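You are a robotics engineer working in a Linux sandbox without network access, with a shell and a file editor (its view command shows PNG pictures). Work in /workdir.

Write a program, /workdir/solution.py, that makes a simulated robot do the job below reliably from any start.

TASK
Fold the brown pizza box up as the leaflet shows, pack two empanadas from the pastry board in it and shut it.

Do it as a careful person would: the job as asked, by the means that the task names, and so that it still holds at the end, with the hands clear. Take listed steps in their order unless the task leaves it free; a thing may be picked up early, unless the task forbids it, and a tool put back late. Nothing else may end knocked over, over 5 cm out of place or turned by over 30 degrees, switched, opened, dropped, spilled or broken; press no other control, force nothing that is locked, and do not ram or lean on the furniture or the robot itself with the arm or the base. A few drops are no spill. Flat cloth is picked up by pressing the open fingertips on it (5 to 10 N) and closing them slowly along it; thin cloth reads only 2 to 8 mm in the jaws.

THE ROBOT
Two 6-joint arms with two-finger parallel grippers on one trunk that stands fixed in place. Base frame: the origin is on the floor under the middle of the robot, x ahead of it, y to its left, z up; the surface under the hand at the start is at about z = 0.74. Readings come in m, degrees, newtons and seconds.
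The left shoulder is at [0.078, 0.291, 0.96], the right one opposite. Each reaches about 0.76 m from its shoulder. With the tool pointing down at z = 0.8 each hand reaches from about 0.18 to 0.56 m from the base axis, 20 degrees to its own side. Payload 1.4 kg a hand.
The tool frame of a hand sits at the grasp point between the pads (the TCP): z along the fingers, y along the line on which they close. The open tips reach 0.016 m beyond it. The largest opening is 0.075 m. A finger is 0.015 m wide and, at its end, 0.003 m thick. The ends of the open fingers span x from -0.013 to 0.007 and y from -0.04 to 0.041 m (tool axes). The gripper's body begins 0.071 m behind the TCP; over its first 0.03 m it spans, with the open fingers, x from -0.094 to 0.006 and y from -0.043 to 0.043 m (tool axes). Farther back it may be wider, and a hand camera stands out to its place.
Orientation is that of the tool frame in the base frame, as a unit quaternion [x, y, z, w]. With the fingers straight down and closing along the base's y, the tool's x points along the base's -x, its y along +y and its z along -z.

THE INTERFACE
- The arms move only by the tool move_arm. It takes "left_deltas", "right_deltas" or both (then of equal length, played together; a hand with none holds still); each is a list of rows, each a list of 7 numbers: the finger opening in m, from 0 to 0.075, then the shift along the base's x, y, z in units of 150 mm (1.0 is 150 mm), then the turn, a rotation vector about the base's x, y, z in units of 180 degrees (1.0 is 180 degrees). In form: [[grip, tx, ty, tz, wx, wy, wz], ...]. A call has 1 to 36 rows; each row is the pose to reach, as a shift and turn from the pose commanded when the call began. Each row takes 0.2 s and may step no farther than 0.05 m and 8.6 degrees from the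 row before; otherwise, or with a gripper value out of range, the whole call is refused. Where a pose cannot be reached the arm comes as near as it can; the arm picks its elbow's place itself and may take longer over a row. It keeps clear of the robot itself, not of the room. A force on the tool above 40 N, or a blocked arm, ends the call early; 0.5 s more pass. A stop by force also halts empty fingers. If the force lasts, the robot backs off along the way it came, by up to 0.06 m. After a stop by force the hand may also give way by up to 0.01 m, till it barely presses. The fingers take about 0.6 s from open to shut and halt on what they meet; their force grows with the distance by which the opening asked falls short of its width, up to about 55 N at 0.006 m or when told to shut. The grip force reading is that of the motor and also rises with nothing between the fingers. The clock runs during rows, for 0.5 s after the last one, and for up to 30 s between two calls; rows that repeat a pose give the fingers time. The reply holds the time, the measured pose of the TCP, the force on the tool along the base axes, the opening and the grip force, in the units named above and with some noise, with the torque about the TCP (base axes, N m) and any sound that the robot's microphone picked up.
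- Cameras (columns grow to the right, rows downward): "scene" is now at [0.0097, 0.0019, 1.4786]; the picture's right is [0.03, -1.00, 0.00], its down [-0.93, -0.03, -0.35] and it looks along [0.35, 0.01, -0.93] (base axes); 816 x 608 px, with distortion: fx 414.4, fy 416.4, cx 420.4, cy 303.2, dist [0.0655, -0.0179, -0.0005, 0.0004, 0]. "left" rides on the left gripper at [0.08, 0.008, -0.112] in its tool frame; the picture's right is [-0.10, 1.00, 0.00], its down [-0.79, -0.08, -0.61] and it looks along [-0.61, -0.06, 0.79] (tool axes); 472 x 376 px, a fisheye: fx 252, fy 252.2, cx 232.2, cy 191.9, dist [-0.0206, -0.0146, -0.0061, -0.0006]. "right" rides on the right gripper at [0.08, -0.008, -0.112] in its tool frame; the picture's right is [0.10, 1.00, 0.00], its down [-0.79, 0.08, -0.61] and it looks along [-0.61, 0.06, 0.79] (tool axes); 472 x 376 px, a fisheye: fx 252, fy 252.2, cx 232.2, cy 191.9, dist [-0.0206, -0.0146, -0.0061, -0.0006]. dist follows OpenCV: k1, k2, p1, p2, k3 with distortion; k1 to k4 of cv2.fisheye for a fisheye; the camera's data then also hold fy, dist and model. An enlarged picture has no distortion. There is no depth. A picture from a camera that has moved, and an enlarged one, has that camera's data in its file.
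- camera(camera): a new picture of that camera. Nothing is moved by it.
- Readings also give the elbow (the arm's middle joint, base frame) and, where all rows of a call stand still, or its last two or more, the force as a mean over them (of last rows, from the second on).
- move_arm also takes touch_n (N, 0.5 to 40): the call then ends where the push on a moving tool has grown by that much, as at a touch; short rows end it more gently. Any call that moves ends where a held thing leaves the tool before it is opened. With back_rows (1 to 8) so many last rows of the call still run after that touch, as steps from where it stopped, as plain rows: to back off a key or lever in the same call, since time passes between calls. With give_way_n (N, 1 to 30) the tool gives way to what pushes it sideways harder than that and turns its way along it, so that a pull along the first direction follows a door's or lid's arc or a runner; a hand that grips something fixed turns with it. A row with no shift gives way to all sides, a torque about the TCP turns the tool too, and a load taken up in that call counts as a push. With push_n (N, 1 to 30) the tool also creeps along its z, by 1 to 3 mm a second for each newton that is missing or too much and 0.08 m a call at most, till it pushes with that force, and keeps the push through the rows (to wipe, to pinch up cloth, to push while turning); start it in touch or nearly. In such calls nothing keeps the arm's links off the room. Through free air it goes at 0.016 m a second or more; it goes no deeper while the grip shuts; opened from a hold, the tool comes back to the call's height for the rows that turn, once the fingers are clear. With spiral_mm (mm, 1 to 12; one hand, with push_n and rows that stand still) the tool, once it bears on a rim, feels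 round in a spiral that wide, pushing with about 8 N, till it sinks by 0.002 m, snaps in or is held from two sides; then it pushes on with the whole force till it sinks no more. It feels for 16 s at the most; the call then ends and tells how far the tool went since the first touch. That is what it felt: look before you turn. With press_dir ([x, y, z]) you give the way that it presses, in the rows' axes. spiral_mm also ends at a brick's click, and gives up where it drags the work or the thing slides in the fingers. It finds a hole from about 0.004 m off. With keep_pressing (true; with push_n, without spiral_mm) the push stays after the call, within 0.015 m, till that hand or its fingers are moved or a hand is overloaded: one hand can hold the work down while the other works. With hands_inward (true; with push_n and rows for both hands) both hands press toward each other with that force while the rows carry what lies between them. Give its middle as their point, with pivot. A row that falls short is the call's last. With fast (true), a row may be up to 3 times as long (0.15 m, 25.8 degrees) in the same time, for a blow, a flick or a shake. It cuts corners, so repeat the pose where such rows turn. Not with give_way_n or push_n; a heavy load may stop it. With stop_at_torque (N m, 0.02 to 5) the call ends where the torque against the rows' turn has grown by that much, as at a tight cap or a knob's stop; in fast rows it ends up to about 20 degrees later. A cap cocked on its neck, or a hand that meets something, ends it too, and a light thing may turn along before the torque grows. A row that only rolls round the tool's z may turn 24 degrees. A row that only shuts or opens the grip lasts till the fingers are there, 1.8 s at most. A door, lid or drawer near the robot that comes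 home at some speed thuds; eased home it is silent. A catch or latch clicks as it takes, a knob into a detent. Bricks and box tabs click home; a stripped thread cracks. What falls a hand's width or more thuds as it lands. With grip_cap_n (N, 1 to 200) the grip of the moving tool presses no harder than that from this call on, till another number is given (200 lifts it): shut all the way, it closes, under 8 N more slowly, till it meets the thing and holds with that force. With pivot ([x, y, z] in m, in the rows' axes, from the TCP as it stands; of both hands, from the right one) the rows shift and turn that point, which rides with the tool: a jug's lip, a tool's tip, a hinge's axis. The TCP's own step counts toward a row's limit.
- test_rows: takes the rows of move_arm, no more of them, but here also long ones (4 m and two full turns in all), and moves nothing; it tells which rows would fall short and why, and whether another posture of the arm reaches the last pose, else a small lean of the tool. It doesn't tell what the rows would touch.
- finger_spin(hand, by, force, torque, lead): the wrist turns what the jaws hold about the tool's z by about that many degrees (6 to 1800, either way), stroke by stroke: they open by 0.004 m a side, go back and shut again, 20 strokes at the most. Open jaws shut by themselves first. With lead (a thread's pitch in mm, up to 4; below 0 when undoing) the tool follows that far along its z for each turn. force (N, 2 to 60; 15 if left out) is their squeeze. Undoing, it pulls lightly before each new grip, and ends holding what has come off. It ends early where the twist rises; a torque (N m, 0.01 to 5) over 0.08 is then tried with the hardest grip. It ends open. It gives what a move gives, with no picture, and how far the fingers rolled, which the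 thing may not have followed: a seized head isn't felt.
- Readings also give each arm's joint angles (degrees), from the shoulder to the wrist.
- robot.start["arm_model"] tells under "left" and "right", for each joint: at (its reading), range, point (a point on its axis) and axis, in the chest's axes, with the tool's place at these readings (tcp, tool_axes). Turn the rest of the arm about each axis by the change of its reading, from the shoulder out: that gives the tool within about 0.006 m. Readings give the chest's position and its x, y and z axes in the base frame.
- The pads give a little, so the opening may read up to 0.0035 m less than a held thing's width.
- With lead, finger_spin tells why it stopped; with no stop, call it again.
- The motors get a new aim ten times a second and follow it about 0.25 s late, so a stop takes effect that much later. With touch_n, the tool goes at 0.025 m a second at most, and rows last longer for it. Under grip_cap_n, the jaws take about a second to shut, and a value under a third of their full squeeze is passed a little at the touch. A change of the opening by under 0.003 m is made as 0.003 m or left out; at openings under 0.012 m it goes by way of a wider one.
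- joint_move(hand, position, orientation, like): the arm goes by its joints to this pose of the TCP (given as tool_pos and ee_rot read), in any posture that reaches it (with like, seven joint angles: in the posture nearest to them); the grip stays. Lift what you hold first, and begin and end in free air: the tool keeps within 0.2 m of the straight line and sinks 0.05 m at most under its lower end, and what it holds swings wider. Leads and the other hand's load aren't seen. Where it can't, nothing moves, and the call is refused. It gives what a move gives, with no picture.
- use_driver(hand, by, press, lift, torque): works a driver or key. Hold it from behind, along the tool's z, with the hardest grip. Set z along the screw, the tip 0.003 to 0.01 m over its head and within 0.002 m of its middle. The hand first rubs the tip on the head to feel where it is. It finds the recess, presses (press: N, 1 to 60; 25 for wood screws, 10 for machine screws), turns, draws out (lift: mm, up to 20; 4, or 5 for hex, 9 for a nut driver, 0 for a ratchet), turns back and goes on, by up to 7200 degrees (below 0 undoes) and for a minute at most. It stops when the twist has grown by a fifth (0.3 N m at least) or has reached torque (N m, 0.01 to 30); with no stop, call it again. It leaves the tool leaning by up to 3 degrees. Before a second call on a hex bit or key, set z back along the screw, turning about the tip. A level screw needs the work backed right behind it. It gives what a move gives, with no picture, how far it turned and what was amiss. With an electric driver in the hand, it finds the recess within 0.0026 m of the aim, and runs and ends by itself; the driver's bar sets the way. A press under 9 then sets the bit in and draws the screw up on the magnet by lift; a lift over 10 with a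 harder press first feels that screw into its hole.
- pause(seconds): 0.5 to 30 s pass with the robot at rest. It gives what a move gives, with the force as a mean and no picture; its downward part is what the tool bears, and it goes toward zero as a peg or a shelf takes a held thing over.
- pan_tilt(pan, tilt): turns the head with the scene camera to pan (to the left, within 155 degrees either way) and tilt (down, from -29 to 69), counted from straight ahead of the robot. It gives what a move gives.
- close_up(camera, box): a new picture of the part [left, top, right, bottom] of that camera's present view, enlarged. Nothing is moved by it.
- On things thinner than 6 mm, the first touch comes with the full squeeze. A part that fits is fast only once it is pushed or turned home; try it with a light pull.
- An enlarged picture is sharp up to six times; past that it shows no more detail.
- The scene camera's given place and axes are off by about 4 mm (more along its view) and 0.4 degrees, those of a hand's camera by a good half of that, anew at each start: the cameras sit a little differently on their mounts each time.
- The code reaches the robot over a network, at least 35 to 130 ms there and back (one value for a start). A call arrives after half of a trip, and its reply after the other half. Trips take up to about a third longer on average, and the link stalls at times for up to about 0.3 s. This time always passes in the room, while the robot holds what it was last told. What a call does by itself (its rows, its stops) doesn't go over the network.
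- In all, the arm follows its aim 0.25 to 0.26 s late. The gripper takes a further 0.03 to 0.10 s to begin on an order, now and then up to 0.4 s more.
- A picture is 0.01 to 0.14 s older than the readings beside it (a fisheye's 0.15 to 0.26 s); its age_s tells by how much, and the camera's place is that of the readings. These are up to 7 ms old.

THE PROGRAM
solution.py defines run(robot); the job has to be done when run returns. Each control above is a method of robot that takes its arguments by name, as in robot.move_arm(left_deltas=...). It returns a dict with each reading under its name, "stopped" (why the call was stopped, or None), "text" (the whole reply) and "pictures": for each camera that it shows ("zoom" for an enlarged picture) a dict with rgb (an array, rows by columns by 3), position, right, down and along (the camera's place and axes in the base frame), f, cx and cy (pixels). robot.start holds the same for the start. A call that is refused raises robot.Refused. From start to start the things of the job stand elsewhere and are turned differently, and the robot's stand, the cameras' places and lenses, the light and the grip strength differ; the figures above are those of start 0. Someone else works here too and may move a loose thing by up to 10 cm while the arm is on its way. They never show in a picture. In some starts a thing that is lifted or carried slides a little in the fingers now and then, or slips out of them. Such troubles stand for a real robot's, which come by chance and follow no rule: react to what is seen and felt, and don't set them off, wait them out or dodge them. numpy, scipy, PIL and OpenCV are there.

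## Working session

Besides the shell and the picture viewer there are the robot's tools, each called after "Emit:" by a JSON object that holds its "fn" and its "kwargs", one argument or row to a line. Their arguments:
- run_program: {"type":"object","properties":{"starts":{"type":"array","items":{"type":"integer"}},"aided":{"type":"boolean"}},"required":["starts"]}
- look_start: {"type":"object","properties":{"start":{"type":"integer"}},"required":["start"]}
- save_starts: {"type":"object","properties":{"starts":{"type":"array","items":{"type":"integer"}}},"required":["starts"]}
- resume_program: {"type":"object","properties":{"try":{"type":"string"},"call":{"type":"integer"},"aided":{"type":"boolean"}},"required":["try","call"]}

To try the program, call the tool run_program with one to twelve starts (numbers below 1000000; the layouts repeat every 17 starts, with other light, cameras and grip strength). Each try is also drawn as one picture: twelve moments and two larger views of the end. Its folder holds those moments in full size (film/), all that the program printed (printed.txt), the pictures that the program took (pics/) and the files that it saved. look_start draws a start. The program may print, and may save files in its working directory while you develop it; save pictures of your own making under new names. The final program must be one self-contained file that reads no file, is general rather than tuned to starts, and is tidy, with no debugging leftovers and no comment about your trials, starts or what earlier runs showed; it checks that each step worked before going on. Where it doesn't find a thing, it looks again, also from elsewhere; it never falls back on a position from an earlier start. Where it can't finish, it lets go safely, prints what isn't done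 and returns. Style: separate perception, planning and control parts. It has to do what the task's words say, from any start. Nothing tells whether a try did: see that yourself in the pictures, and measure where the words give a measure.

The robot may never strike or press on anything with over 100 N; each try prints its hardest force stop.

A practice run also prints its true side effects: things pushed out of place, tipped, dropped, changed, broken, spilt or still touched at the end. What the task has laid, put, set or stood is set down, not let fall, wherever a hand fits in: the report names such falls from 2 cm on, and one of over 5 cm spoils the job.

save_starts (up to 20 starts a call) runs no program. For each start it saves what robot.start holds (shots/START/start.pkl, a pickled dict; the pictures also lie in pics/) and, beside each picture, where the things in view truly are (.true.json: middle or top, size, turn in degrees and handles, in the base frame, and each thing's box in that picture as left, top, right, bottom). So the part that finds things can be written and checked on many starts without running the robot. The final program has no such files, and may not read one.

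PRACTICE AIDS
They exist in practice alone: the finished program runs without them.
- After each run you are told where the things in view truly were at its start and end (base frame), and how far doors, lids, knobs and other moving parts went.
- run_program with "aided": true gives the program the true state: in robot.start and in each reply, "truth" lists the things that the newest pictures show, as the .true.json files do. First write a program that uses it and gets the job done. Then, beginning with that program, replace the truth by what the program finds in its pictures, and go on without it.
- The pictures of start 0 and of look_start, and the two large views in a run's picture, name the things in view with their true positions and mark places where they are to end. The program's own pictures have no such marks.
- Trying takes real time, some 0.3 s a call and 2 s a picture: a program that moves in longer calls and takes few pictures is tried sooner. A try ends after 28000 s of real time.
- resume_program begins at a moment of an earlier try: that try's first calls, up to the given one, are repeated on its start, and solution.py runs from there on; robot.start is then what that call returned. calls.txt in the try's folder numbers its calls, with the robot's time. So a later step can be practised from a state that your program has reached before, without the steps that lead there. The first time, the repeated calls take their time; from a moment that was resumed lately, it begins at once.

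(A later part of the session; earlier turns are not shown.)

```bash
cd /workdir; cat src/b_perception.py
```

```text
# ---------------------------------------------------------------------------------------
# Perception
# ---------------------------------------------------------------------------------------

class View:
    """A picture with its camera. `hidden` marks the pixels that the robot itself covers."""

    def __init__(self, picture):
        self.rgb = np.asarray(picture["rgb"])
        self.origin = 1000 * np.array(picture["position"], float)
        self.axes = Rotation.from_matrix([picture[k] for k in ("right", "down", "along")]).as_matrix()
        self.focal = np.array([picture["f"], picture.get("fy", picture["f"])], float)
        self.centre = np.array([picture["cx"], picture["cy"]], float)
        self.fisheye = picture.get("model") == "fisheye"
        self.dist = picture.get("dist")
        self.hidden = np.zeros(self.rgb.shape[:2], np.uint8)

    def moved(self, rotation, shift):
        """The same picture with the camera's pose put through a rigid motion."""
        view = copy.copy(self)
        view.origin, view.axes = rotation @ self.origin + shift, self.axes @ rotation.T
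        return view

    def project(self, points):
        seen = (np.asarray(points) - self.origin) @ self.axes.T
        xy, depth, k = seen[..., :2], seen[..., 2:], self.dist
        if self.fisheye:
            r = np.linalg.norm(xy, axis=-1, keepdims=True) + 1e-9
            t = np.minimum(np.arctan2(r, depth), 1.35)
            xy = xy / r * t * (1 + k[0] * t ** 2 + k[1] * t ** 4 + k[2] * t ** 6 + k[3] * t ** 8)
        else:
            xy = xy / np.maximum(depth, 20)
            if k is not None:
                xy = np.clip(xy, -1.3, 1.3)
                x, y, r2 = xy[..., 0], xy[..., 1], (xy ** 2).sum(-1)
                grow = 1 + k[0] * r2 + k[1] * r2 ** 2 + k[4] * r2 ** 3
                xy = np.stack([x * grow + 2 * k[2] * x * y + k[3] * (r2 + 2 * x * x),
                               y * grow + 2 * k[3] * x * y + k[2] * (r2 + 2 * y * y)], -1)
        return self.centre + self.focal * xy

    def hide(self, solids, margin):
        """Marks what the convex hulls of these point sets cover, grown by `margin` pixels."""
        for solid in solids:
            solid = solid[(solid - self.origin) @ self.axes[2] > 20]
            if len(solid) > 2:
                hull = cv2.convexHull(np.clip(self.project(solid), -8000, 8000).astype(np.int32))
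                cv2.fillConvexPoly(self.hidden, hull, 1)
                cv2.polylines(self.hidden, [hull], True, 1, 2 * margin + 1)
        if self.fisheye:
            rows, columns = np.indices(self.hidden.shape)
            self.hidden[np.hypot(columns - self.centre[0], rows - self.centre[1]) > 0.95 * self.focal[0]] = 1


def sample(image, pixels, border=None):
    mode = cv2.BORDER_REPLICATE if border is None else cv2.BORDER_CONSTANT
    return cv2.remap(image, pixels.astype(np.float32), None, cv2.INTER_LINEAR, borderMode=mode,
                     borderValue=border or 0)


def disc(radius):
    return cv2.getStructuringElement(cv2.MORPH_ELLIPSE, (2 * int(radius) + 1,) * 2)


class TopView:
    """A view cast onto a level plane: columns run along x and rows along y, `cell` mm apart."""

    def __init__(self, view, height, low, high, cell):
        self.camera, self.height, self.low, self.cell = view.origin, height, np.array(low, float), cell
        x, y = np.meshgrid(*(np.arange(a, b, cell) for a, b in zip(low, high)))
        self.xy = np.stack([x, y], -1)
        pixels = view.project(np.dstack([x, y, np.full_like(x, height, float)]))
        self.rgb = sample(view.rgb, pixels)
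        self.seen = sample(view.hidden.astype(np.float32), pixels, border=1) < 0.01

    def shadow(self, box):
        """The cells that the box covers as seen from the camera."""
        mask = np.zeros(self.seen.shape, np.uint8)
        for corners in box.corners().values():
            rays = corners - self.camera
            xy = self.camera[:2] + rays[:, :2] * ((self.height - self.camera[2]) / rays[:, 2:])
            cv2.fillConvexPoly(mask, np.round((xy - self.low) / self.cell * 8).astype(np.int32), 1, shift=3)
        return mask


def log_colours(rgb, blur=1.0):
    return np.log(cv2.GaussianBlur(rgb.astype(np.float32), (0, 0), blur) + 5).transpose(2, 0, 1)


def tan(rgb):
    """Highest for brown card, lower for grey and white things, lowest for red ones."""
    red, green, blue = log_colours(rgb)
    return (green - blue) - 0.6 * (red - green)


def card_votes(colour, level, seen):
    """+1 where a pixel has the card's colour, -1 where it has not, 0 where nothing is seen."""
    return (np.clip((colour - 0.5 * level) / (0.25 * level), -1, 1) * seen).astype(np.float32)


def card_colour(rgb, seen, card):
    """The picture's tan, counted from that of a grey thing, and the card's own level in it."""
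    colour = tan(rgb)
    level = np.median(colour[card & seen]) if (card & seen).sum() > 200 else np.percentile(colour[seen], 93)
    return colour - (level - CARD_TAN), CARD_TAN


CARD_TAN = 0.28
WORKSPACE = (100, -650), (900, 700)


def search_box(view, box, yaws):
    """The place, anywhere in the workspace, where the box's outline best matches card-coloured cells."""
    top = TopView(view, box.origin[2] + CARD, *WORKSPACE, cell=4)
    votes = card_votes(*card_colour(top.rgb, top.seen, np.zeros_like(top.seen)), top.seen)
    reach, best = 340, (-np.inf, box)
    patch = TopView(view, top.height, box.origin[:2] - reach, box.origin[:2] + reach + 1, top.cell)
    for yaw in yaws:
        inside = patch.shadow(box.placed(*box.origin[:2], yaw))
        template = 2.0 * inside - cv2.dilate(inside, disc(4))
        match = cv2.filter2D(votes, -1, template.astype(np.float32), borderType=cv2.BORDER_CONSTANT)
        _, score, _, (column, row) = cv2.minMaxLoc(match)
        if score > best[0]:
            best = (score, box.placed(*top.xy[row, column], yaw))
    return best[1]


class BoxMatch:
    """Scores states of the box in one view by the card they cover and the cut edges they explain."""

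    EDGE_WEIGHT = 1.0

    def __init__(self, view, box):
        self.view = view
        self.pixel = norm(box.origin - view.origin) / view.focal[0]
        self.line = max(1, int(round(2 / self.pixel)))
        seen = view.hidden == 0
        inside = cv2.erode((self.draw(box) > 0).astype(np.uint8), disc(4)) > 0
        self.votes = card_votes(*card_colour(view.rgb, seen, inside), seen)
        light = log_colours(view.rgb, 0.6)[1]
        slope = np.hypot(cv2.Sobel(light, -1, 1, 0), cv2.Sobel(light, -1, 0, 1)) / (8 * self.pixel)
        self.edges = (cv2.GaussianBlur(np.minimum(slope / 0.15, 1), (0, 0), 0.7 / self.pixel) - 0.3) * seen
        self.edges = self.edges.astype(np.float32)

    def draw(self, box):
        """1 where the box shows a face, 3 where it shows a free edge."""
        image = np.zeros(self.view.hidden.shape, np.uint8)
        corners, frames = box.corners(), box.frames()
        depth = {name: norm(c.mean(0) - self.view.origin) - 1.5 * c[:, 2].mean() for name, c in corners.items()}
        for name in sorted(corners, key=depth.get, reverse=True):
            rim = corners[name]
            if self.view.fisheye:
                rim = (rim[:, None] + (np.roll(rim, -1, 0) - rim)[:, None] * np.arange(4)[:, None] / 4).reshape(-1, 3)
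            across = frames[name][0][:, 2] * CARD / 2
            pixels = np.round(self.view.project([rim, rim + across, rim - across]) * 8).astype(np.int32)
            cv2.fillConvexPoly(image, cv2.convexHull(pixels[1:].reshape(-1, 2)), 1, shift=3)
            if name.split()[-1] in ("side", "ear", "wing", "flap") or name == "inner wall":
                free = np.roll(pixels[0], -(4 if self.view.fisheye else 1), 0)
                cv2.polylines(image, [free[:len(free) - 3 * self.view.fisheye]], False, 3, self.line, shift=3)
        return image

    def score(self, box):
        """In square millimetres of matching picture."""
        total, image = 0, self.draw(box)
        for values, mask in ((self.votes, image), (self.EDGE_WEIGHT * self.edges, image & 2)):
            total += cv2.mean(values, mask)[0] * cv2.countNonZero(mask)
        return total * self.pixel ** 2

    def agreement(self, box):
        """The share of the box's seen pixels that look like card, and the share of it that is seen."""
        covered = self.votes[self.draw(box) > 0]
        seen = np.count_nonzero(covered)
        return (covered > 0).sum() / max(seen, 1), seen / max(len(covered), 1)


def fit_box(matches, box, ranges=None):
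    """Adjusts the box's place, and the creases in `ranges` within their (least, most), to the views."""
    ranges = ranges or {}
    names = list(ranges)
    start = np.r_[box.place, [np.clip(box.angles[name], *ranges[name]) for name in names]]
    low, high = np.array([(-np.inf, np.inf)] * 3 + [ranges[name] for name in names], float).T
    spread = np.r_[10, 10, 5, (high - low)[3:] / 4]

    def state(x):
        return box.placed(*x[:3]).folded(dict(zip(names, x[3:])))

    def score(x):
        return sum(match.score(state(x)) for match in matches) - 5 * (((x - start) / spread) ** 2).sum()

    def climb(x, value, moves):
        for move in moves:
            for sign in (1, -1):
                while True:
                    trial = np.clip(x + sign * move, low, high)
                    gain = score(trial) - value
                    if gain <= 0:
                        break
                    x, value = trial, value + gain
        return x, value

    units = np.diag(np.r_[1, 1, 0.4, np.full(len(names), 2.0)])
    swings = [units[2] + np.radians(0.4) * 100 * np.r_[box.axes[:2, 0], np.zeros(len(start) - 2)]]
    swings += [units[3 + i] - units[3 + names.index(PANELS[name].parent)]
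               for i, name in enumerate(names) if PANELS[name].parent in names]
    moves = np.vstack([units, swings])
    x, value = start, score(start)
    for scale in (4, 2, 1, 1, 0.5, 0.25):
        x, value = climb(x, value, scale * moves)
        for i in range(3, len(x)) if scale in (4, 2) else ():
            for angle in np.arange(low[i], high[i], 5):
                trial = np.where(np.arange(len(x)) == i, angle, x)
                x, value = max((x, value), (trial, score(trial)), key=lambda pair: pair[1])
    return state(x)


def _outline_samples(step=4):
    points, normals = [], []
    for run in OUTLINE:
        for a, b in zip(np.array(run[:-1]), np.array(run[1:])):
            length = norm(b - a)
            along = (b - a) / length
            for d in np.arange(2 + step / 2, length - 2, step) if length > 7 else ():
                for sign in (1, -1):
                    points.append([*(a + d * along) * [sign, 1], CARD])
                    normals.append([sign * along[1], -along[0], 0])
    return np.array(points), np.array(normals)


def sight_blank(view, box):
    """The rigid motion that puts the view's camera right, judged by the flat blank's outline.

    Returns its rotation and shift, and the number of outline samples that agree with it.
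    """
    local, normals = _outline_samples()
    points, normals, middle = box.point(local), normals @ box.axes.T, box.point((0, 60, CARD))
    image = np.sqrt(cv2.GaussianBlur(view.rgb[..., 1].astype(np.float32), (0, 0), 0.7) + 4)
    hidden = view.hidden.astype(np.float32)

    def corrected(x):
        rotation = from_rotvec(x[3:] / 200)
        return rotation, middle + x[:3] - rotation @ middle

    def pixels(x, at=points):
        return view.moved(*corrected(x)).project(at)

    x = np.zeros(6)
    for reach in (10, 7, 4, 3, 2):
        at = pixels(x)
        along = pixels(x, points + np.cross(Z, normals)) - at
        along /= np.linalg.norm(along, axis=1)[:, None] + 1e-9
        out = along[:, ::-1] * [1, -1]
        out *= np.sign(((pixels(x, points + normals) - at) * out).sum(1))[:, None]
        steps = np.arange(-reach - 1, reach + 1.1, 0.5)
        lines = at[:, None] + steps[:, None] * out[:, None]
        profile = sum(sample(image, lines + k * along[:, None]) for k in (-1, 0, 1)) / 3
        drop, steps = profile[:, :-4] - profile[:, 4:], steps[2:-2]
        peak = np.clip(np.argmax(drop * (1 - 0.3 * np.abs(steps) / reach), 1), 1, len(steps) - 2)
        a, b, c = (drop[np.arange(len(peak)), peak + k] for k in (-1, 0, 1))
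        offset = steps[peak] + 0.5 * np.clip(0.5 * (a - c) / np.minimum(a - 2 * b + c, -1e-6), -1, 1)
        found, usable = at + offset[:, None] * out, (b > 0.8) & (sample(hidden, lines, border=1).max(1) < 0.01)

        def misfit(x):
            return np.r_[((found - pixels(x)) * out).sum(1) * usable, 0.01 * x]

        x = least_squares(misfit, x, loss="cauchy", f_scale=max(0.3, reach / 8), max_nfev=12).x
    return *corrected(x), int((usable & (np.abs(misfit(x)[:-6]) < 1)).sum())


def aim_at_blank(view, box):
    """The view turned about its camera till the blank's outline lies on an edge from light to dark."""
    local, normals = _outline_samples(8)
    inner, outer = (box.point(local + k * normals) for k in (-4, 4))
    image = np.sqrt(cv2.GaussianBlur(view.rgb[..., 1].astype(np.float32), (0, 0), 1.5) + 4)
    slides = np.array(list(itertools.product(range(-39, 40, 3), repeat=2)))
    best = (-np.inf, view)
    for roll in range(-10, 11, 2):
        spin = turn(Z, roll)[:2, :2]
        a, b = ((view.project(p) - view.centre) @ spin.T + view.centre + slides[:, None] for p in (inner, outer))
        usable = sample(view.hidden.astype(np.float32), b, border=1) < 0.01
        scores = (np.clip(sample(image, a) - sample(image, b), -1, 2) * usable).sum(1)
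        if scores.max() > best[0]:
            right, down = slides[scores.argmax()] / view.focal
            rotation = from_rotvec(np.array([down, -right, -np.radians(roll)]) @ view.axes)
            best = (scores.max(), view.moved(rotation, view.origin - rotation @ view.origin))
    return best[1]


@dataclass
class Empanada:
    middle: np.ndarray      # x, y
    yaw: float              # of its long axis


EMPANADA_HEIGHT, BOARD_HEIGHT = 30, 14


def find_empanadas(view, ground, low, high):
    """The golden half-moons in this part of the room that lie on something `ground` high."""
    top = TopView(view, ground + EMPANADA_HEIGHT / 2, low, high, cell=1.5)
    red, green, blue = log_colours(top.rgb)
    warmth = red - blue
    usual = np.median((green - blue)[top.seen]) if top.seen.any() else 0
    golden = (warmth > 0.85 + np.clip(usual, -0.1, 0.15)) & (green - blue > 0.55) & (red > np.log(70)) & top.seen
    golden = cv2.morphologyEx(golden.astype(np.uint8), cv2.MORPH_CLOSE, disc(2))
    count, labels = cv2.connectedComponents(cv2.morphologyEx(golden, cv2.MORPH_OPEN, disc(5)))
    found = []
    for label in range(1, count):
        xy = top.xy[labels == label]
        spread, axes = np.linalg.eigh(np.cov(xy.T))
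        along, across = ((xy - xy.mean(0)) @ axes[:, ::-1]).T
        if 65 < np.ptp(along) < 125 and 27 < np.ptp(across) < 62 and len(xy) * top.cell ** 2 > 1700:
            to_crimp = -np.sign((along ** 2 * across).mean())
            middle = xy.mean(0) + axes[:, 0] * (to_crimp * 3 + (across.max() + across.min()) / 2)
            found.append(Empanada(middle, np.degrees(np.arctan2(axes[1, 1], axes[0, 1])) % 180))
    return found


class Surroundings:
    """A map of how high things stand on the table, other than the box."""

    CELL = 4
    LEAN = 4.0      # a standing leaflet rises at most so many mm for each mm behind its foot

    def __init__(self, view, box, empanadas, nearest):
        top = TopView(view, box.origin[2], *WORKSPACE, self.CELL)
        self.low, self.table = top.low, box.origin[2]
        green = log_colours(top.rgb)[1]
        card = top.shadow(box)
        around = (cv2.dilate(card, disc(10)) > cv2.dilate(card, disc(3))) & top.seen
        threshold = 0.45 * np.median(green[around]) + 0.55 * np.median(green[(card > 0) & top.seen])
        things = (green > threshold) & top.seen & (cv2.dilate(card, disc(2)) == 0) & (top.xy[..., 0] > nearest)
        things = cv2.morphologyEx(things.astype(np.uint8), cv2.MORPH_OPEN, disc(1))
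        count, labels = cv2.connectedComponents(things)
        boards = {labels[tuple(self.cells(e.middle[None])[0])] for e in empanadas}
        self.heights = np.zeros(labels.shape, np.float32)
        for label in range(1, count):
            blob = labels == label
            if label in boards:
                height = blob * (BOARD_HEIGHT + EMPANADA_HEIGHT + 2.0)
            elif blob.sum() * self.CELL ** 2 > 20000:
                height = np.minimum(np.cumsum(np.maximum.accumulate(blob, 1), 1) * self.CELL * self.LEAN, 285)
            else:
                height = blob * 110.0 * (blob.sum() * self.CELL ** 2 > 400)
            self.heights = np.maximum(self.heights, height.astype(np.float32))
        self.room = cv2.distanceTransform((self.heights == 0).astype(np.uint8), cv2.DIST_L2, 5) * self.CELL
        self.padded = {margin: cv2.dilate(self.heights, disc(margin / self.CELL)) for margin in (4, 12, 20)}

    def cells(self, points):
        index = np.round((points[:, :2] - self.low) / self.CELL).astype(int)[:, ::-1]
        size = (np.diff(WORKSPACE, axis=0)[0, ::-1] - 1) // self.CELL
        return np.clip(index, 0, size)

    def floor_room(self, points):
        """How far the points stay from any thing, seen from above."""
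        return self.room[tuple(self.cells(points).T)].min()

    def margin(self, points):
        """The largest of 20, 12 and 4 mm that the points keep from all things; else 0."""
        cells, above = tuple(self.cells(points).T), points[:, 2] - self.table
        for margin in (20, 12, 4):
            heights = self.padded[margin][cells]
            if not np.any((heights > 0) & (above < heights + margin / 2)):
                return margin
        return 0
```

```bash
cd /workdir; cat dev/lib1.py
```

```text
import numpy as np, pickle, cv2, time
from scipy.spatial.transform import Rotation as Rot
from scipy.optimize import least_squares
np.set_printoptions(precision=1, suppress=True, linewidth=170)
_LOG = []
def log(*a):
    with open('log.txt', 'a') as f: print(*a, file=f)
DOWN = np.diag([-1., 1., -1.]); MM = 1e-3; TABLE = 0.740; CARD = 0.003
J6 = [0, 1, 3, 4, 5, 6]
def rodr(a, t):
    K = np.array([[0, -a[2], a[1]], [a[2], 0, -a[0]], [-a[1], a[0], 0]]); return np.eye(3)+np.sin(t)*K+(1-np.cos(t))*(K@K)
def rot(axis, deg):
    a = np.asarray({'x': (1, 0, 0), 'y': (0, 1, 0), 'z': (0, 0, 1)}[axis] if isinstance(axis, str) else axis, float)
    return rodr(a/np.linalg.norm(a), np.radians(deg))
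def rvec(R): return Rot.from_matrix(R).as_rotvec()
def rexp(v):
    n = np.linalg.norm(v); return np.eye(3) if n < 1e-12 else rodr(v/n, n)
def project(c, P):
    d = np.asarray(P)-np.asarray(c['position']); x = d@np.asarray(c['right']); y = d@np.asarray(c['down']); z = d@np.asarray(c['along'])
    m = c.get('model')
    if m == 'fisheye':
        r = np.hypot(x, y)+1e-12; t = np.minimum(np.arctan2(r, z), 1.35); k = c['dist']; td = t*(1+k[0]*t**2+k[1]*t**4+k[2]*t**6+k[3]*t**8); a, b = x/r*td, y/r*td
    else:
        a, b = x/z, y/z
        if m == 'radial':
            k = c['dist']; r2 = a*a+b*b; f = 1+k[0]*r2+k[1]*r2**2+k[4]*r2**3
            a, b = a*f+2*k[2]*a*b+k[3]*(r2+2*a*a), b*f+k[2]*(r2+2*b*b)+2*k[3]*a*b
    return c['cx']+c['f']*a, c['cy']+c.get('fy', c['f'])*b
class Kin:
    def __init__(s, start, name):
        m = start['arm_model'][name]; o = np.array(start['chest position']); A = np.array(start['chest axes']).T
        s.at = np.radians(np.array(m['at'])[J6]); s.lim = np.radians(np.array(m['range'])[J6])
        s.pt = np.array(m['point'])[J6]@A.T+o; ax = np.array(m['axis'])[J6]@A.T; s.ax = ax/np.linalg.norm(ax, axis=1)[:, None]
        s.p0 = A@np.array(m['tcp'])+o; s.R0 = Rot.from_matrix(A@np.array(m['tool_axes']).T).as_matrix()
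    def fk(s, q, full=False):
        R = np.eye(3); t = np.zeros(3); P = []; A = []
        for i in range(6):
            P.append(R@s.pt[i]+t); A.append(R@s.ax[i])
            Q = rodr(s.ax[i], q[i]-s.at[i]); t = t+R@(s.pt[i]-Q@s.pt[i]); R = R@Q
        p = R@s.p0+t; R = R@s.R0
        if not full: return p, R
        P = np.array(P); A = np.array(A)
        return p, R, np.vstack([np.cross(A, p-P).T, A.T]), P
    def ik(s, p, R, q=None, lim=None):
        q = (s.at if q is None else q).copy(); lim = s.lim if lim is None else lim
        for it in range(80):
            p1, R1, J, _ = s.fk(q, True); e = np.r_[p-p1, 0.2*rvec(R@R1.T)]; J[3:] *= 0.2
            if np.linalg.norm(e) < 3e-5: return q, True
            d = np.linalg.solve(J.T@J+2e-5*np.eye(6), J.T@e); d *= min(1, 0.3/np.abs(d).max())
            q1 = np.clip(q+d, lim[:, 0], lim[:, 1])
            if np.abs(q1-q).max() < 1e-5: break
            q = q1
        return q, False
LAG = np.radians([.42, .9, 1.0, .9, .95, .95]); SAG = np.radians([0, .1, .15, .1, 0, 0]); PLAY = np.radians([.2, .05, .05, .25, .25, .7])
STIFF = np.array([80, 80, 80, 10, 10, 10.])
class Unreachable(Exception): pass
class Arm:
    W = np.zeros(6); ff = np.zeros(6)
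    def __init__(s, name, r):
        s.name = name; s.kin = Kin(r, name); s.off = np.zeros(6); s.mount = np.zeros(3); s.side = np.zeros(6); s.read(r)
        s.cp, s.cR, s.g = s.p.copy(), s.R.copy(), min(0.075, s.open); s.qd = s.q.copy(); s.obs = []; s.extra = np.zeros((2, 6))
    def read(s, r):
        n = s.name
        s.p = np.array(r[n+'_tool_pos']); s.R = Rot.from_quat(r[n+'_ee_rot']).as_matrix()
        s.tq = np.array(r[n+'_wrist_torque']); s.f = np.array(r.get(n+'_mean force', r[n+'_contact_force'])); s.open = r[n+'_opening']; s.gf = r[n+'_grip_force']
        s.q = s.kin.ik(s.p, s.R, np.radians(np.array(r[n+'_joint angles'])[J6]), s.kin.lim+[-.2, .2])[0]
    def link(s): return s.q+s.off-PLAY*s.side
    def pose(s): return s.kin.fk(s.link())
    def force(s, r):
        p, R, J, _ = s.kin.fk(s.link(), True); Jt = J[:3]+np.cross(J[3:].T, R@r).T
        return np.linalg.lstsq(Jt.T/STIFF[:, None], s.qd+s.ff-s.link(), rcond=None)[0]
    def goal(s): return s.kin.fk(s.qd)
    def solve(s, p, R, q):
        q, ok = s.kin.ik(p, R, q, s.kin.lim+s.off[:, None]+np.radians([2.5, -2.5]))
        if not ok: raise Unreachable(f'{s.name} {p*1000} {np.degrees(q)}')
        return q
    def path(s, wps, v, w):
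        out = []; (p, R), g, q, W = s.goal(), s.g, s.qd, s.W
        for i, wp in enumerate(wps):
            wp = list(wp)+[None]*(5-len(wp)); W1 = wp[4] if wp[4] is not None else W if wp[0] is None else np.zeros(6)
            p1 = p if wp[0] is None else np.asarray(wp[0], float); R1 = R if wp[1] is None else wp[1]; g1 = g if wp[2] is None else wp[2]
            rv = rvec(R1@R.T)
            n = wp[3] or max(1, int(np.ceil(max(np.linalg.norm(p1-p)/(v*0.2), np.degrees(np.linalg.norm(rv))/(w*0.2))-1e-6)))
            ts = np.arange(1, n+1)/n
            if i == len(wps)-1 and not wp[3] and max(np.linalg.norm(p1-p)/0.008, np.linalg.norm(rv)/0.03) > n: ts = np.r_[ts[:-1], 1-np.array([.45, .12, 0])/n]
            for t in ts:
                q = s.solve(p+(p1-p)*t, rexp(rv*t)@R, q); out.append((q, g+(g1-g)*t if g1 > -0.5 and g > -0.5 else g1, W+(W1-W)*t))
            p, R, g, W = p1, R1, g1, W1
        return out
    def commands(s, path):
        out = []
        for q, g, W in path:
            ff = s.kin.fk(q, True)[2].T@W/STIFF
            s.side = np.clip(s.side+(q-s.qd)/np.radians(0.05), -1, 1); s.qd = q; s.g = g; s.W = W; s.ff = ff
            s.qc = q+ff-s.off+(s.lag(q)+PLAY)*s.side-SAG
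            out.append((*s.kin.fk(s.qc), float(np.clip(g, 0, 0.075))))
        return out
    def load(s, q):
        p, R, J, P = s.kin.fk(q, True)
        pts = np.array([(P[1]+P[2])/2, P[2], (P[2]+P[3])/2, P[3], P[4], p+R@[-0.04, 0, -0.11]]); m = np.array([1.0, 0.5, 0.6, 0.4, 0.4, 0.9]); first = np.array([1, 1, 2, 2, 3, 5])
        return np.array([9.8*(m*(first >= i))@(np.cross(pts-P[i], [0, 0, -1.])@J[3:, i]) for i in range(6)])
    def lag(s, q):
        ex = np.where(s.side > 0, s.extra[0], s.extra[1])
        return np.radians([.42, 0, 0, .6, .9, .95]+np.array([0, .17, .19, .5, .5, 0])*np.abs(s.load(q)))+ex
    def rows(s, cmds):
        rows = [[g]+((p-s.cp)/0.15).tolist()+(rvec(R@s.cR.T)/np.pi).tolist() for p, R, g in cmds]
        s.cp, s.cR = cmds[-1][:2]
        return rows
class Bot:
    def __init__(s, robot):
        s.r = robot; s.h = {n: Arm(n, robot.start) for n in ('left', 'right')}; s.n = 0; s.last = robot.start
        s.scene = {k: v for k, v in robot.start['pictures']['scene'].items() if k != 'rgb'}
    def __getstate__(s): return {k: v for k, v in s.__dict__.items() if k not in ('r', 'last')}
    def call(s, name, **k):
        k.pop('_', None)
        r = getattr(s.r, name)(**k); s.n += 1; s.last = r
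        if 'left_tool_pos' in r:
            for h in s.h.values(): h.read(r)
        for t in r.get('truth', []):
            if t['name'] == 'brown pizza box': s.tbox = t
        return r
    def move(s, left=None, right=None, v=0.15, w=25, **opt):
        ps = {n: s.h[n].path(x, v, w) for n, x in (('left', left), ('right', right)) if x is not None}
        r = s.play(ps, **opt); s.save(str(s.n), False); return r
    def play(s, ps, **opt):
        N = max(len(x) for x in ps.values())
        for x in ps.values(): x += [x[-1]]*(N-len(x))
        if 'DRY' in globals():
            cl = min((clearance(*[arm_points(h.kin, *(ps[n][i][:2] if n in ps else (h.qd, h.g))) for n, h in s.h.items()]), i) for i in range(N))
            if cl[0] < 0.02: print('call', s.n+1, 'clear %.0f row %d/%d' % (cl[0]*1000, cl[1], N))
        raw = {n: [(s.h[n].cp, s.h[n].cR, s.h[n].g)]+s.h[n].commands(x) for n, x in ps.items()}; cs = {n: [] for n in ps}
        for i in range(N):
            m = max(int(max(np.linalg.norm(x[i+1][0]-x[i][0])/0.048, np.degrees(np.linalg.norm(rvec(x[i+1][1]@x[i][1].T)))/8.3))+1 for x in raw.values())
            for n, x in raw.items():
                (p0, R0, g0), (p1, R1, g1) = x[i], x[i+1]
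                cs[n] += [(p0+(p1-p0)*k/m, rexp(rvec(R1@R0.T)*k/m)@R0, g1) for k in range(1, m+1)]
        for a in range(0, len(cs[n]), 36):
            r = s.call('move_arm', **{n+'_deltas': s.h[n].rows(x[a:a+36]) for n, x in cs.items()}, **opt)
            if r['stopped'] or 'short' in r['text']:
                log('STOP', r['stopped'], [l for l in r['text'].split('\n') if 'short' in l])
                if 'held thing' not in (r['stopped'] or ''): raise RuntimeError('stop')
                keep = {n: (h.qd, h.g, h.W) for n, h in s.h.items() if n not in ps and np.any(h.W)}
                s.resync()
                if keep: s.play({n: [x]*3 for n, x in keep.items()})
                return r
        for n in ps:
            h = s.h[n]
            with open('k.txt', 'a') as f: print(*np.r_[h.q-h.qc, h.kin.fk(h.q, True)[2].T@np.r_[h.f, h.tq]].round(4), file=f)
        for l in r['text'].split('\n'):
            if l.split(':')[0].split('_')[0].split(' ')[0] not in ('clock', 'left', 'right', 'chest', 'head', 'stops'): log('TEXT', l)
        return r
    def resync(s):
        for h in s.h.values(): h.cp, h.cR = h.p.copy(), h.R.copy(); h.qd = h.link(); h.W = np.zeros(6); h.ff = np.zeros(6)
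    def settle(s, name, tol=1.2, n=3):
        h = s.h[name]
        for it in range(n):
            e = h.qd-h.link(); (p, R), (pg, Rg) = h.pose(), h.goal()
            if it == 0:
                with open('fr.txt', 'a') as f: print(name, *np.r_[h.load(h.qd), h.side, np.degrees(h.lag(h.qd)+e*h.side)].round(3), file=f)
            if np.linalg.norm(p-pg) < tol*MM and np.linalg.norm(rvec(R@Rg.T)) < 0.012: break
            for j in range(6):
                if abs(e[j]) < np.radians([.08, .08, .1, .15, .15, .3][j]): continue
                if abs(h.side[j]) == 1: h.extra[int(h.side[j] < 0), j] = np.clip(h.extra[int(h.side[j] < 0), j]+0.8*e[j]*h.side[j], -0.012, 0.02)
                if e[j]*h.side[j] > 0 or abs(e[j]) > np.radians([.15, .15, .2, .3, .3, .6][j]): h.side[j] = np.sign(e[j])
            s.play({name: [(h.qd, h.g, h.W)]*2})
    def zoom(s, P, half=70):
        u, v = project(s.scene, np.asarray(P, float)); hx, hy = half, half*608/816
        u = np.clip(u, hx, 816-hx); v = np.clip(v, hy, 608-hy)
        return s.call('close_up', camera='scene', box=[int(u-hx), int(v-hy), int(u+hx), int(v+hy)])['pictures']['zoom']
    def hzoom(s, name, P, half=45):
        h = s.h[name]; p, R = h.pose(); sg = 1 if name == 'left' else -1
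        A = np.array([[-0.10*sg, 1, 0], [-0.79, -0.08*sg, -0.61], [-0.61, -0.06*sg, 0.79]])@R.T
        c = dict(position=p+R@[0.08, 0.008*sg, -0.112], right=A[0], down=A[1], along=A[2], model='fisheye', f=252, cx=232, cy=190, dist=[-.0206, -.0146, -.0061, 0])
        u, v = project(c, np.asarray(P, float)); hx, hy = half, half*376/472
        u = np.clip(u, hx, 472-hx); v = np.clip(v, hy, 376-hy)
        return s.call('close_up', camera=name, box=[int(u-hx), int(v-hy), int(u+hx), int(v+hy)])['pictures']['zoom']
    def look(s, cam):
        pic = s.call('camera', camera=cam)['pictures'][cam]
        if cam == 'scene': s.scene = {k: v for k, v in pic.items() if k != 'rgb'}
        return pic
    def angles(s):
        t = {x['name'].replace('brown pizza box', 'B').strip(): x for x in s.last.get('truth', [])}
        return ' '.join(f"{''.join(w[0] for w in k[2:].split()).upper() if ' ' in k[2:] else k[2:]}={x['now']:.1f}" for k, x in sorted(t.items()) if 'now' in x and k[0] == 'B' and abs(x['now']) > 0.45) + (f" |{np.round(s.loc(np.array(t["B"]["centre"]))).astype(int)}{t["B"]["yaw"]:.0f},{t["B"]["tilt"]}" if 'B' in t else '')
    # box frame helpers (mm, z above the table)
    def W(s, u, v, z): return s.c+s.B@np.array([u, v, z])*MM
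    def loc(s, P): return s.B.T@(P-s.c)/MM
    def aim(s, cam, lu=0, lv=0):
        t = np.hypot(lu, lv); return s.B@(rot((-lv, lu, 0), t) if t else np.eye(3))@rot('z', cam-180)@DOWN
    def at(s, uvz, R, g=0., finger=0, n=None, F=(0, 0, 0), cmd=None):
        F = s.B@np.asarray(F, float); r = R@tip(g, finger)
        return (s.W(*uvz)-r, R, g if cmd is None else cmd, n, np.r_[F, np.cross(r, F)])
    def rep(s, tag, name, finger=0):
        h = s.h[name]; p, R = h.pose(); pg, Rg = h.goal()
        log(f"{s.n} {tag} {name[0]} tip{s.loc(p+R@tip(h.open if finger else 0, finger))} goal{s.loc(pg+Rg@tip(h.g if h.g >= 0 else h.open, finger)).round().astype(int)} F{s.B.T@h.force(tip(h.open, finger))} o{h.open*1000:.0f}/{h.gf:.0f} {s.angles()}")
    def save(s, tag, say=True):
        pickle.dump(s, open(f'ck_{tag}.pkl', 'wb')) if False else pickle.dump(dict(bot={k: v for k, v in s.__getstate__().items() if k != 'h'}, h={n: {k: (v if k != 'kin' else v.__dict__) for k, v in h.__dict__.items()} for n, h in s.h.items()}), open(f'ck_{tag}.pkl', 'wb'))
        if say: log('CHECKPOINT', tag, 'call', s.n)
    @staticmethod
    def load(robot, path):
        d = pickle.load(open(path, 'rb')); s = Bot.__new__(Bot); s.__dict__.update(d['bot']); s.r = robot; s.last = robot.start; s.h = {}
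        for n, x in d['h'].items():
            h = s.h[n] = Arm.__new__(Arm); h.__dict__.update(x); h.kin = Kin.__new__(Kin); h.kin.__dict__.update(x['kin'])
        return s
def tip(g=0., finger=0): return np.array([0.0035, finger*g/2, 0.016])
```

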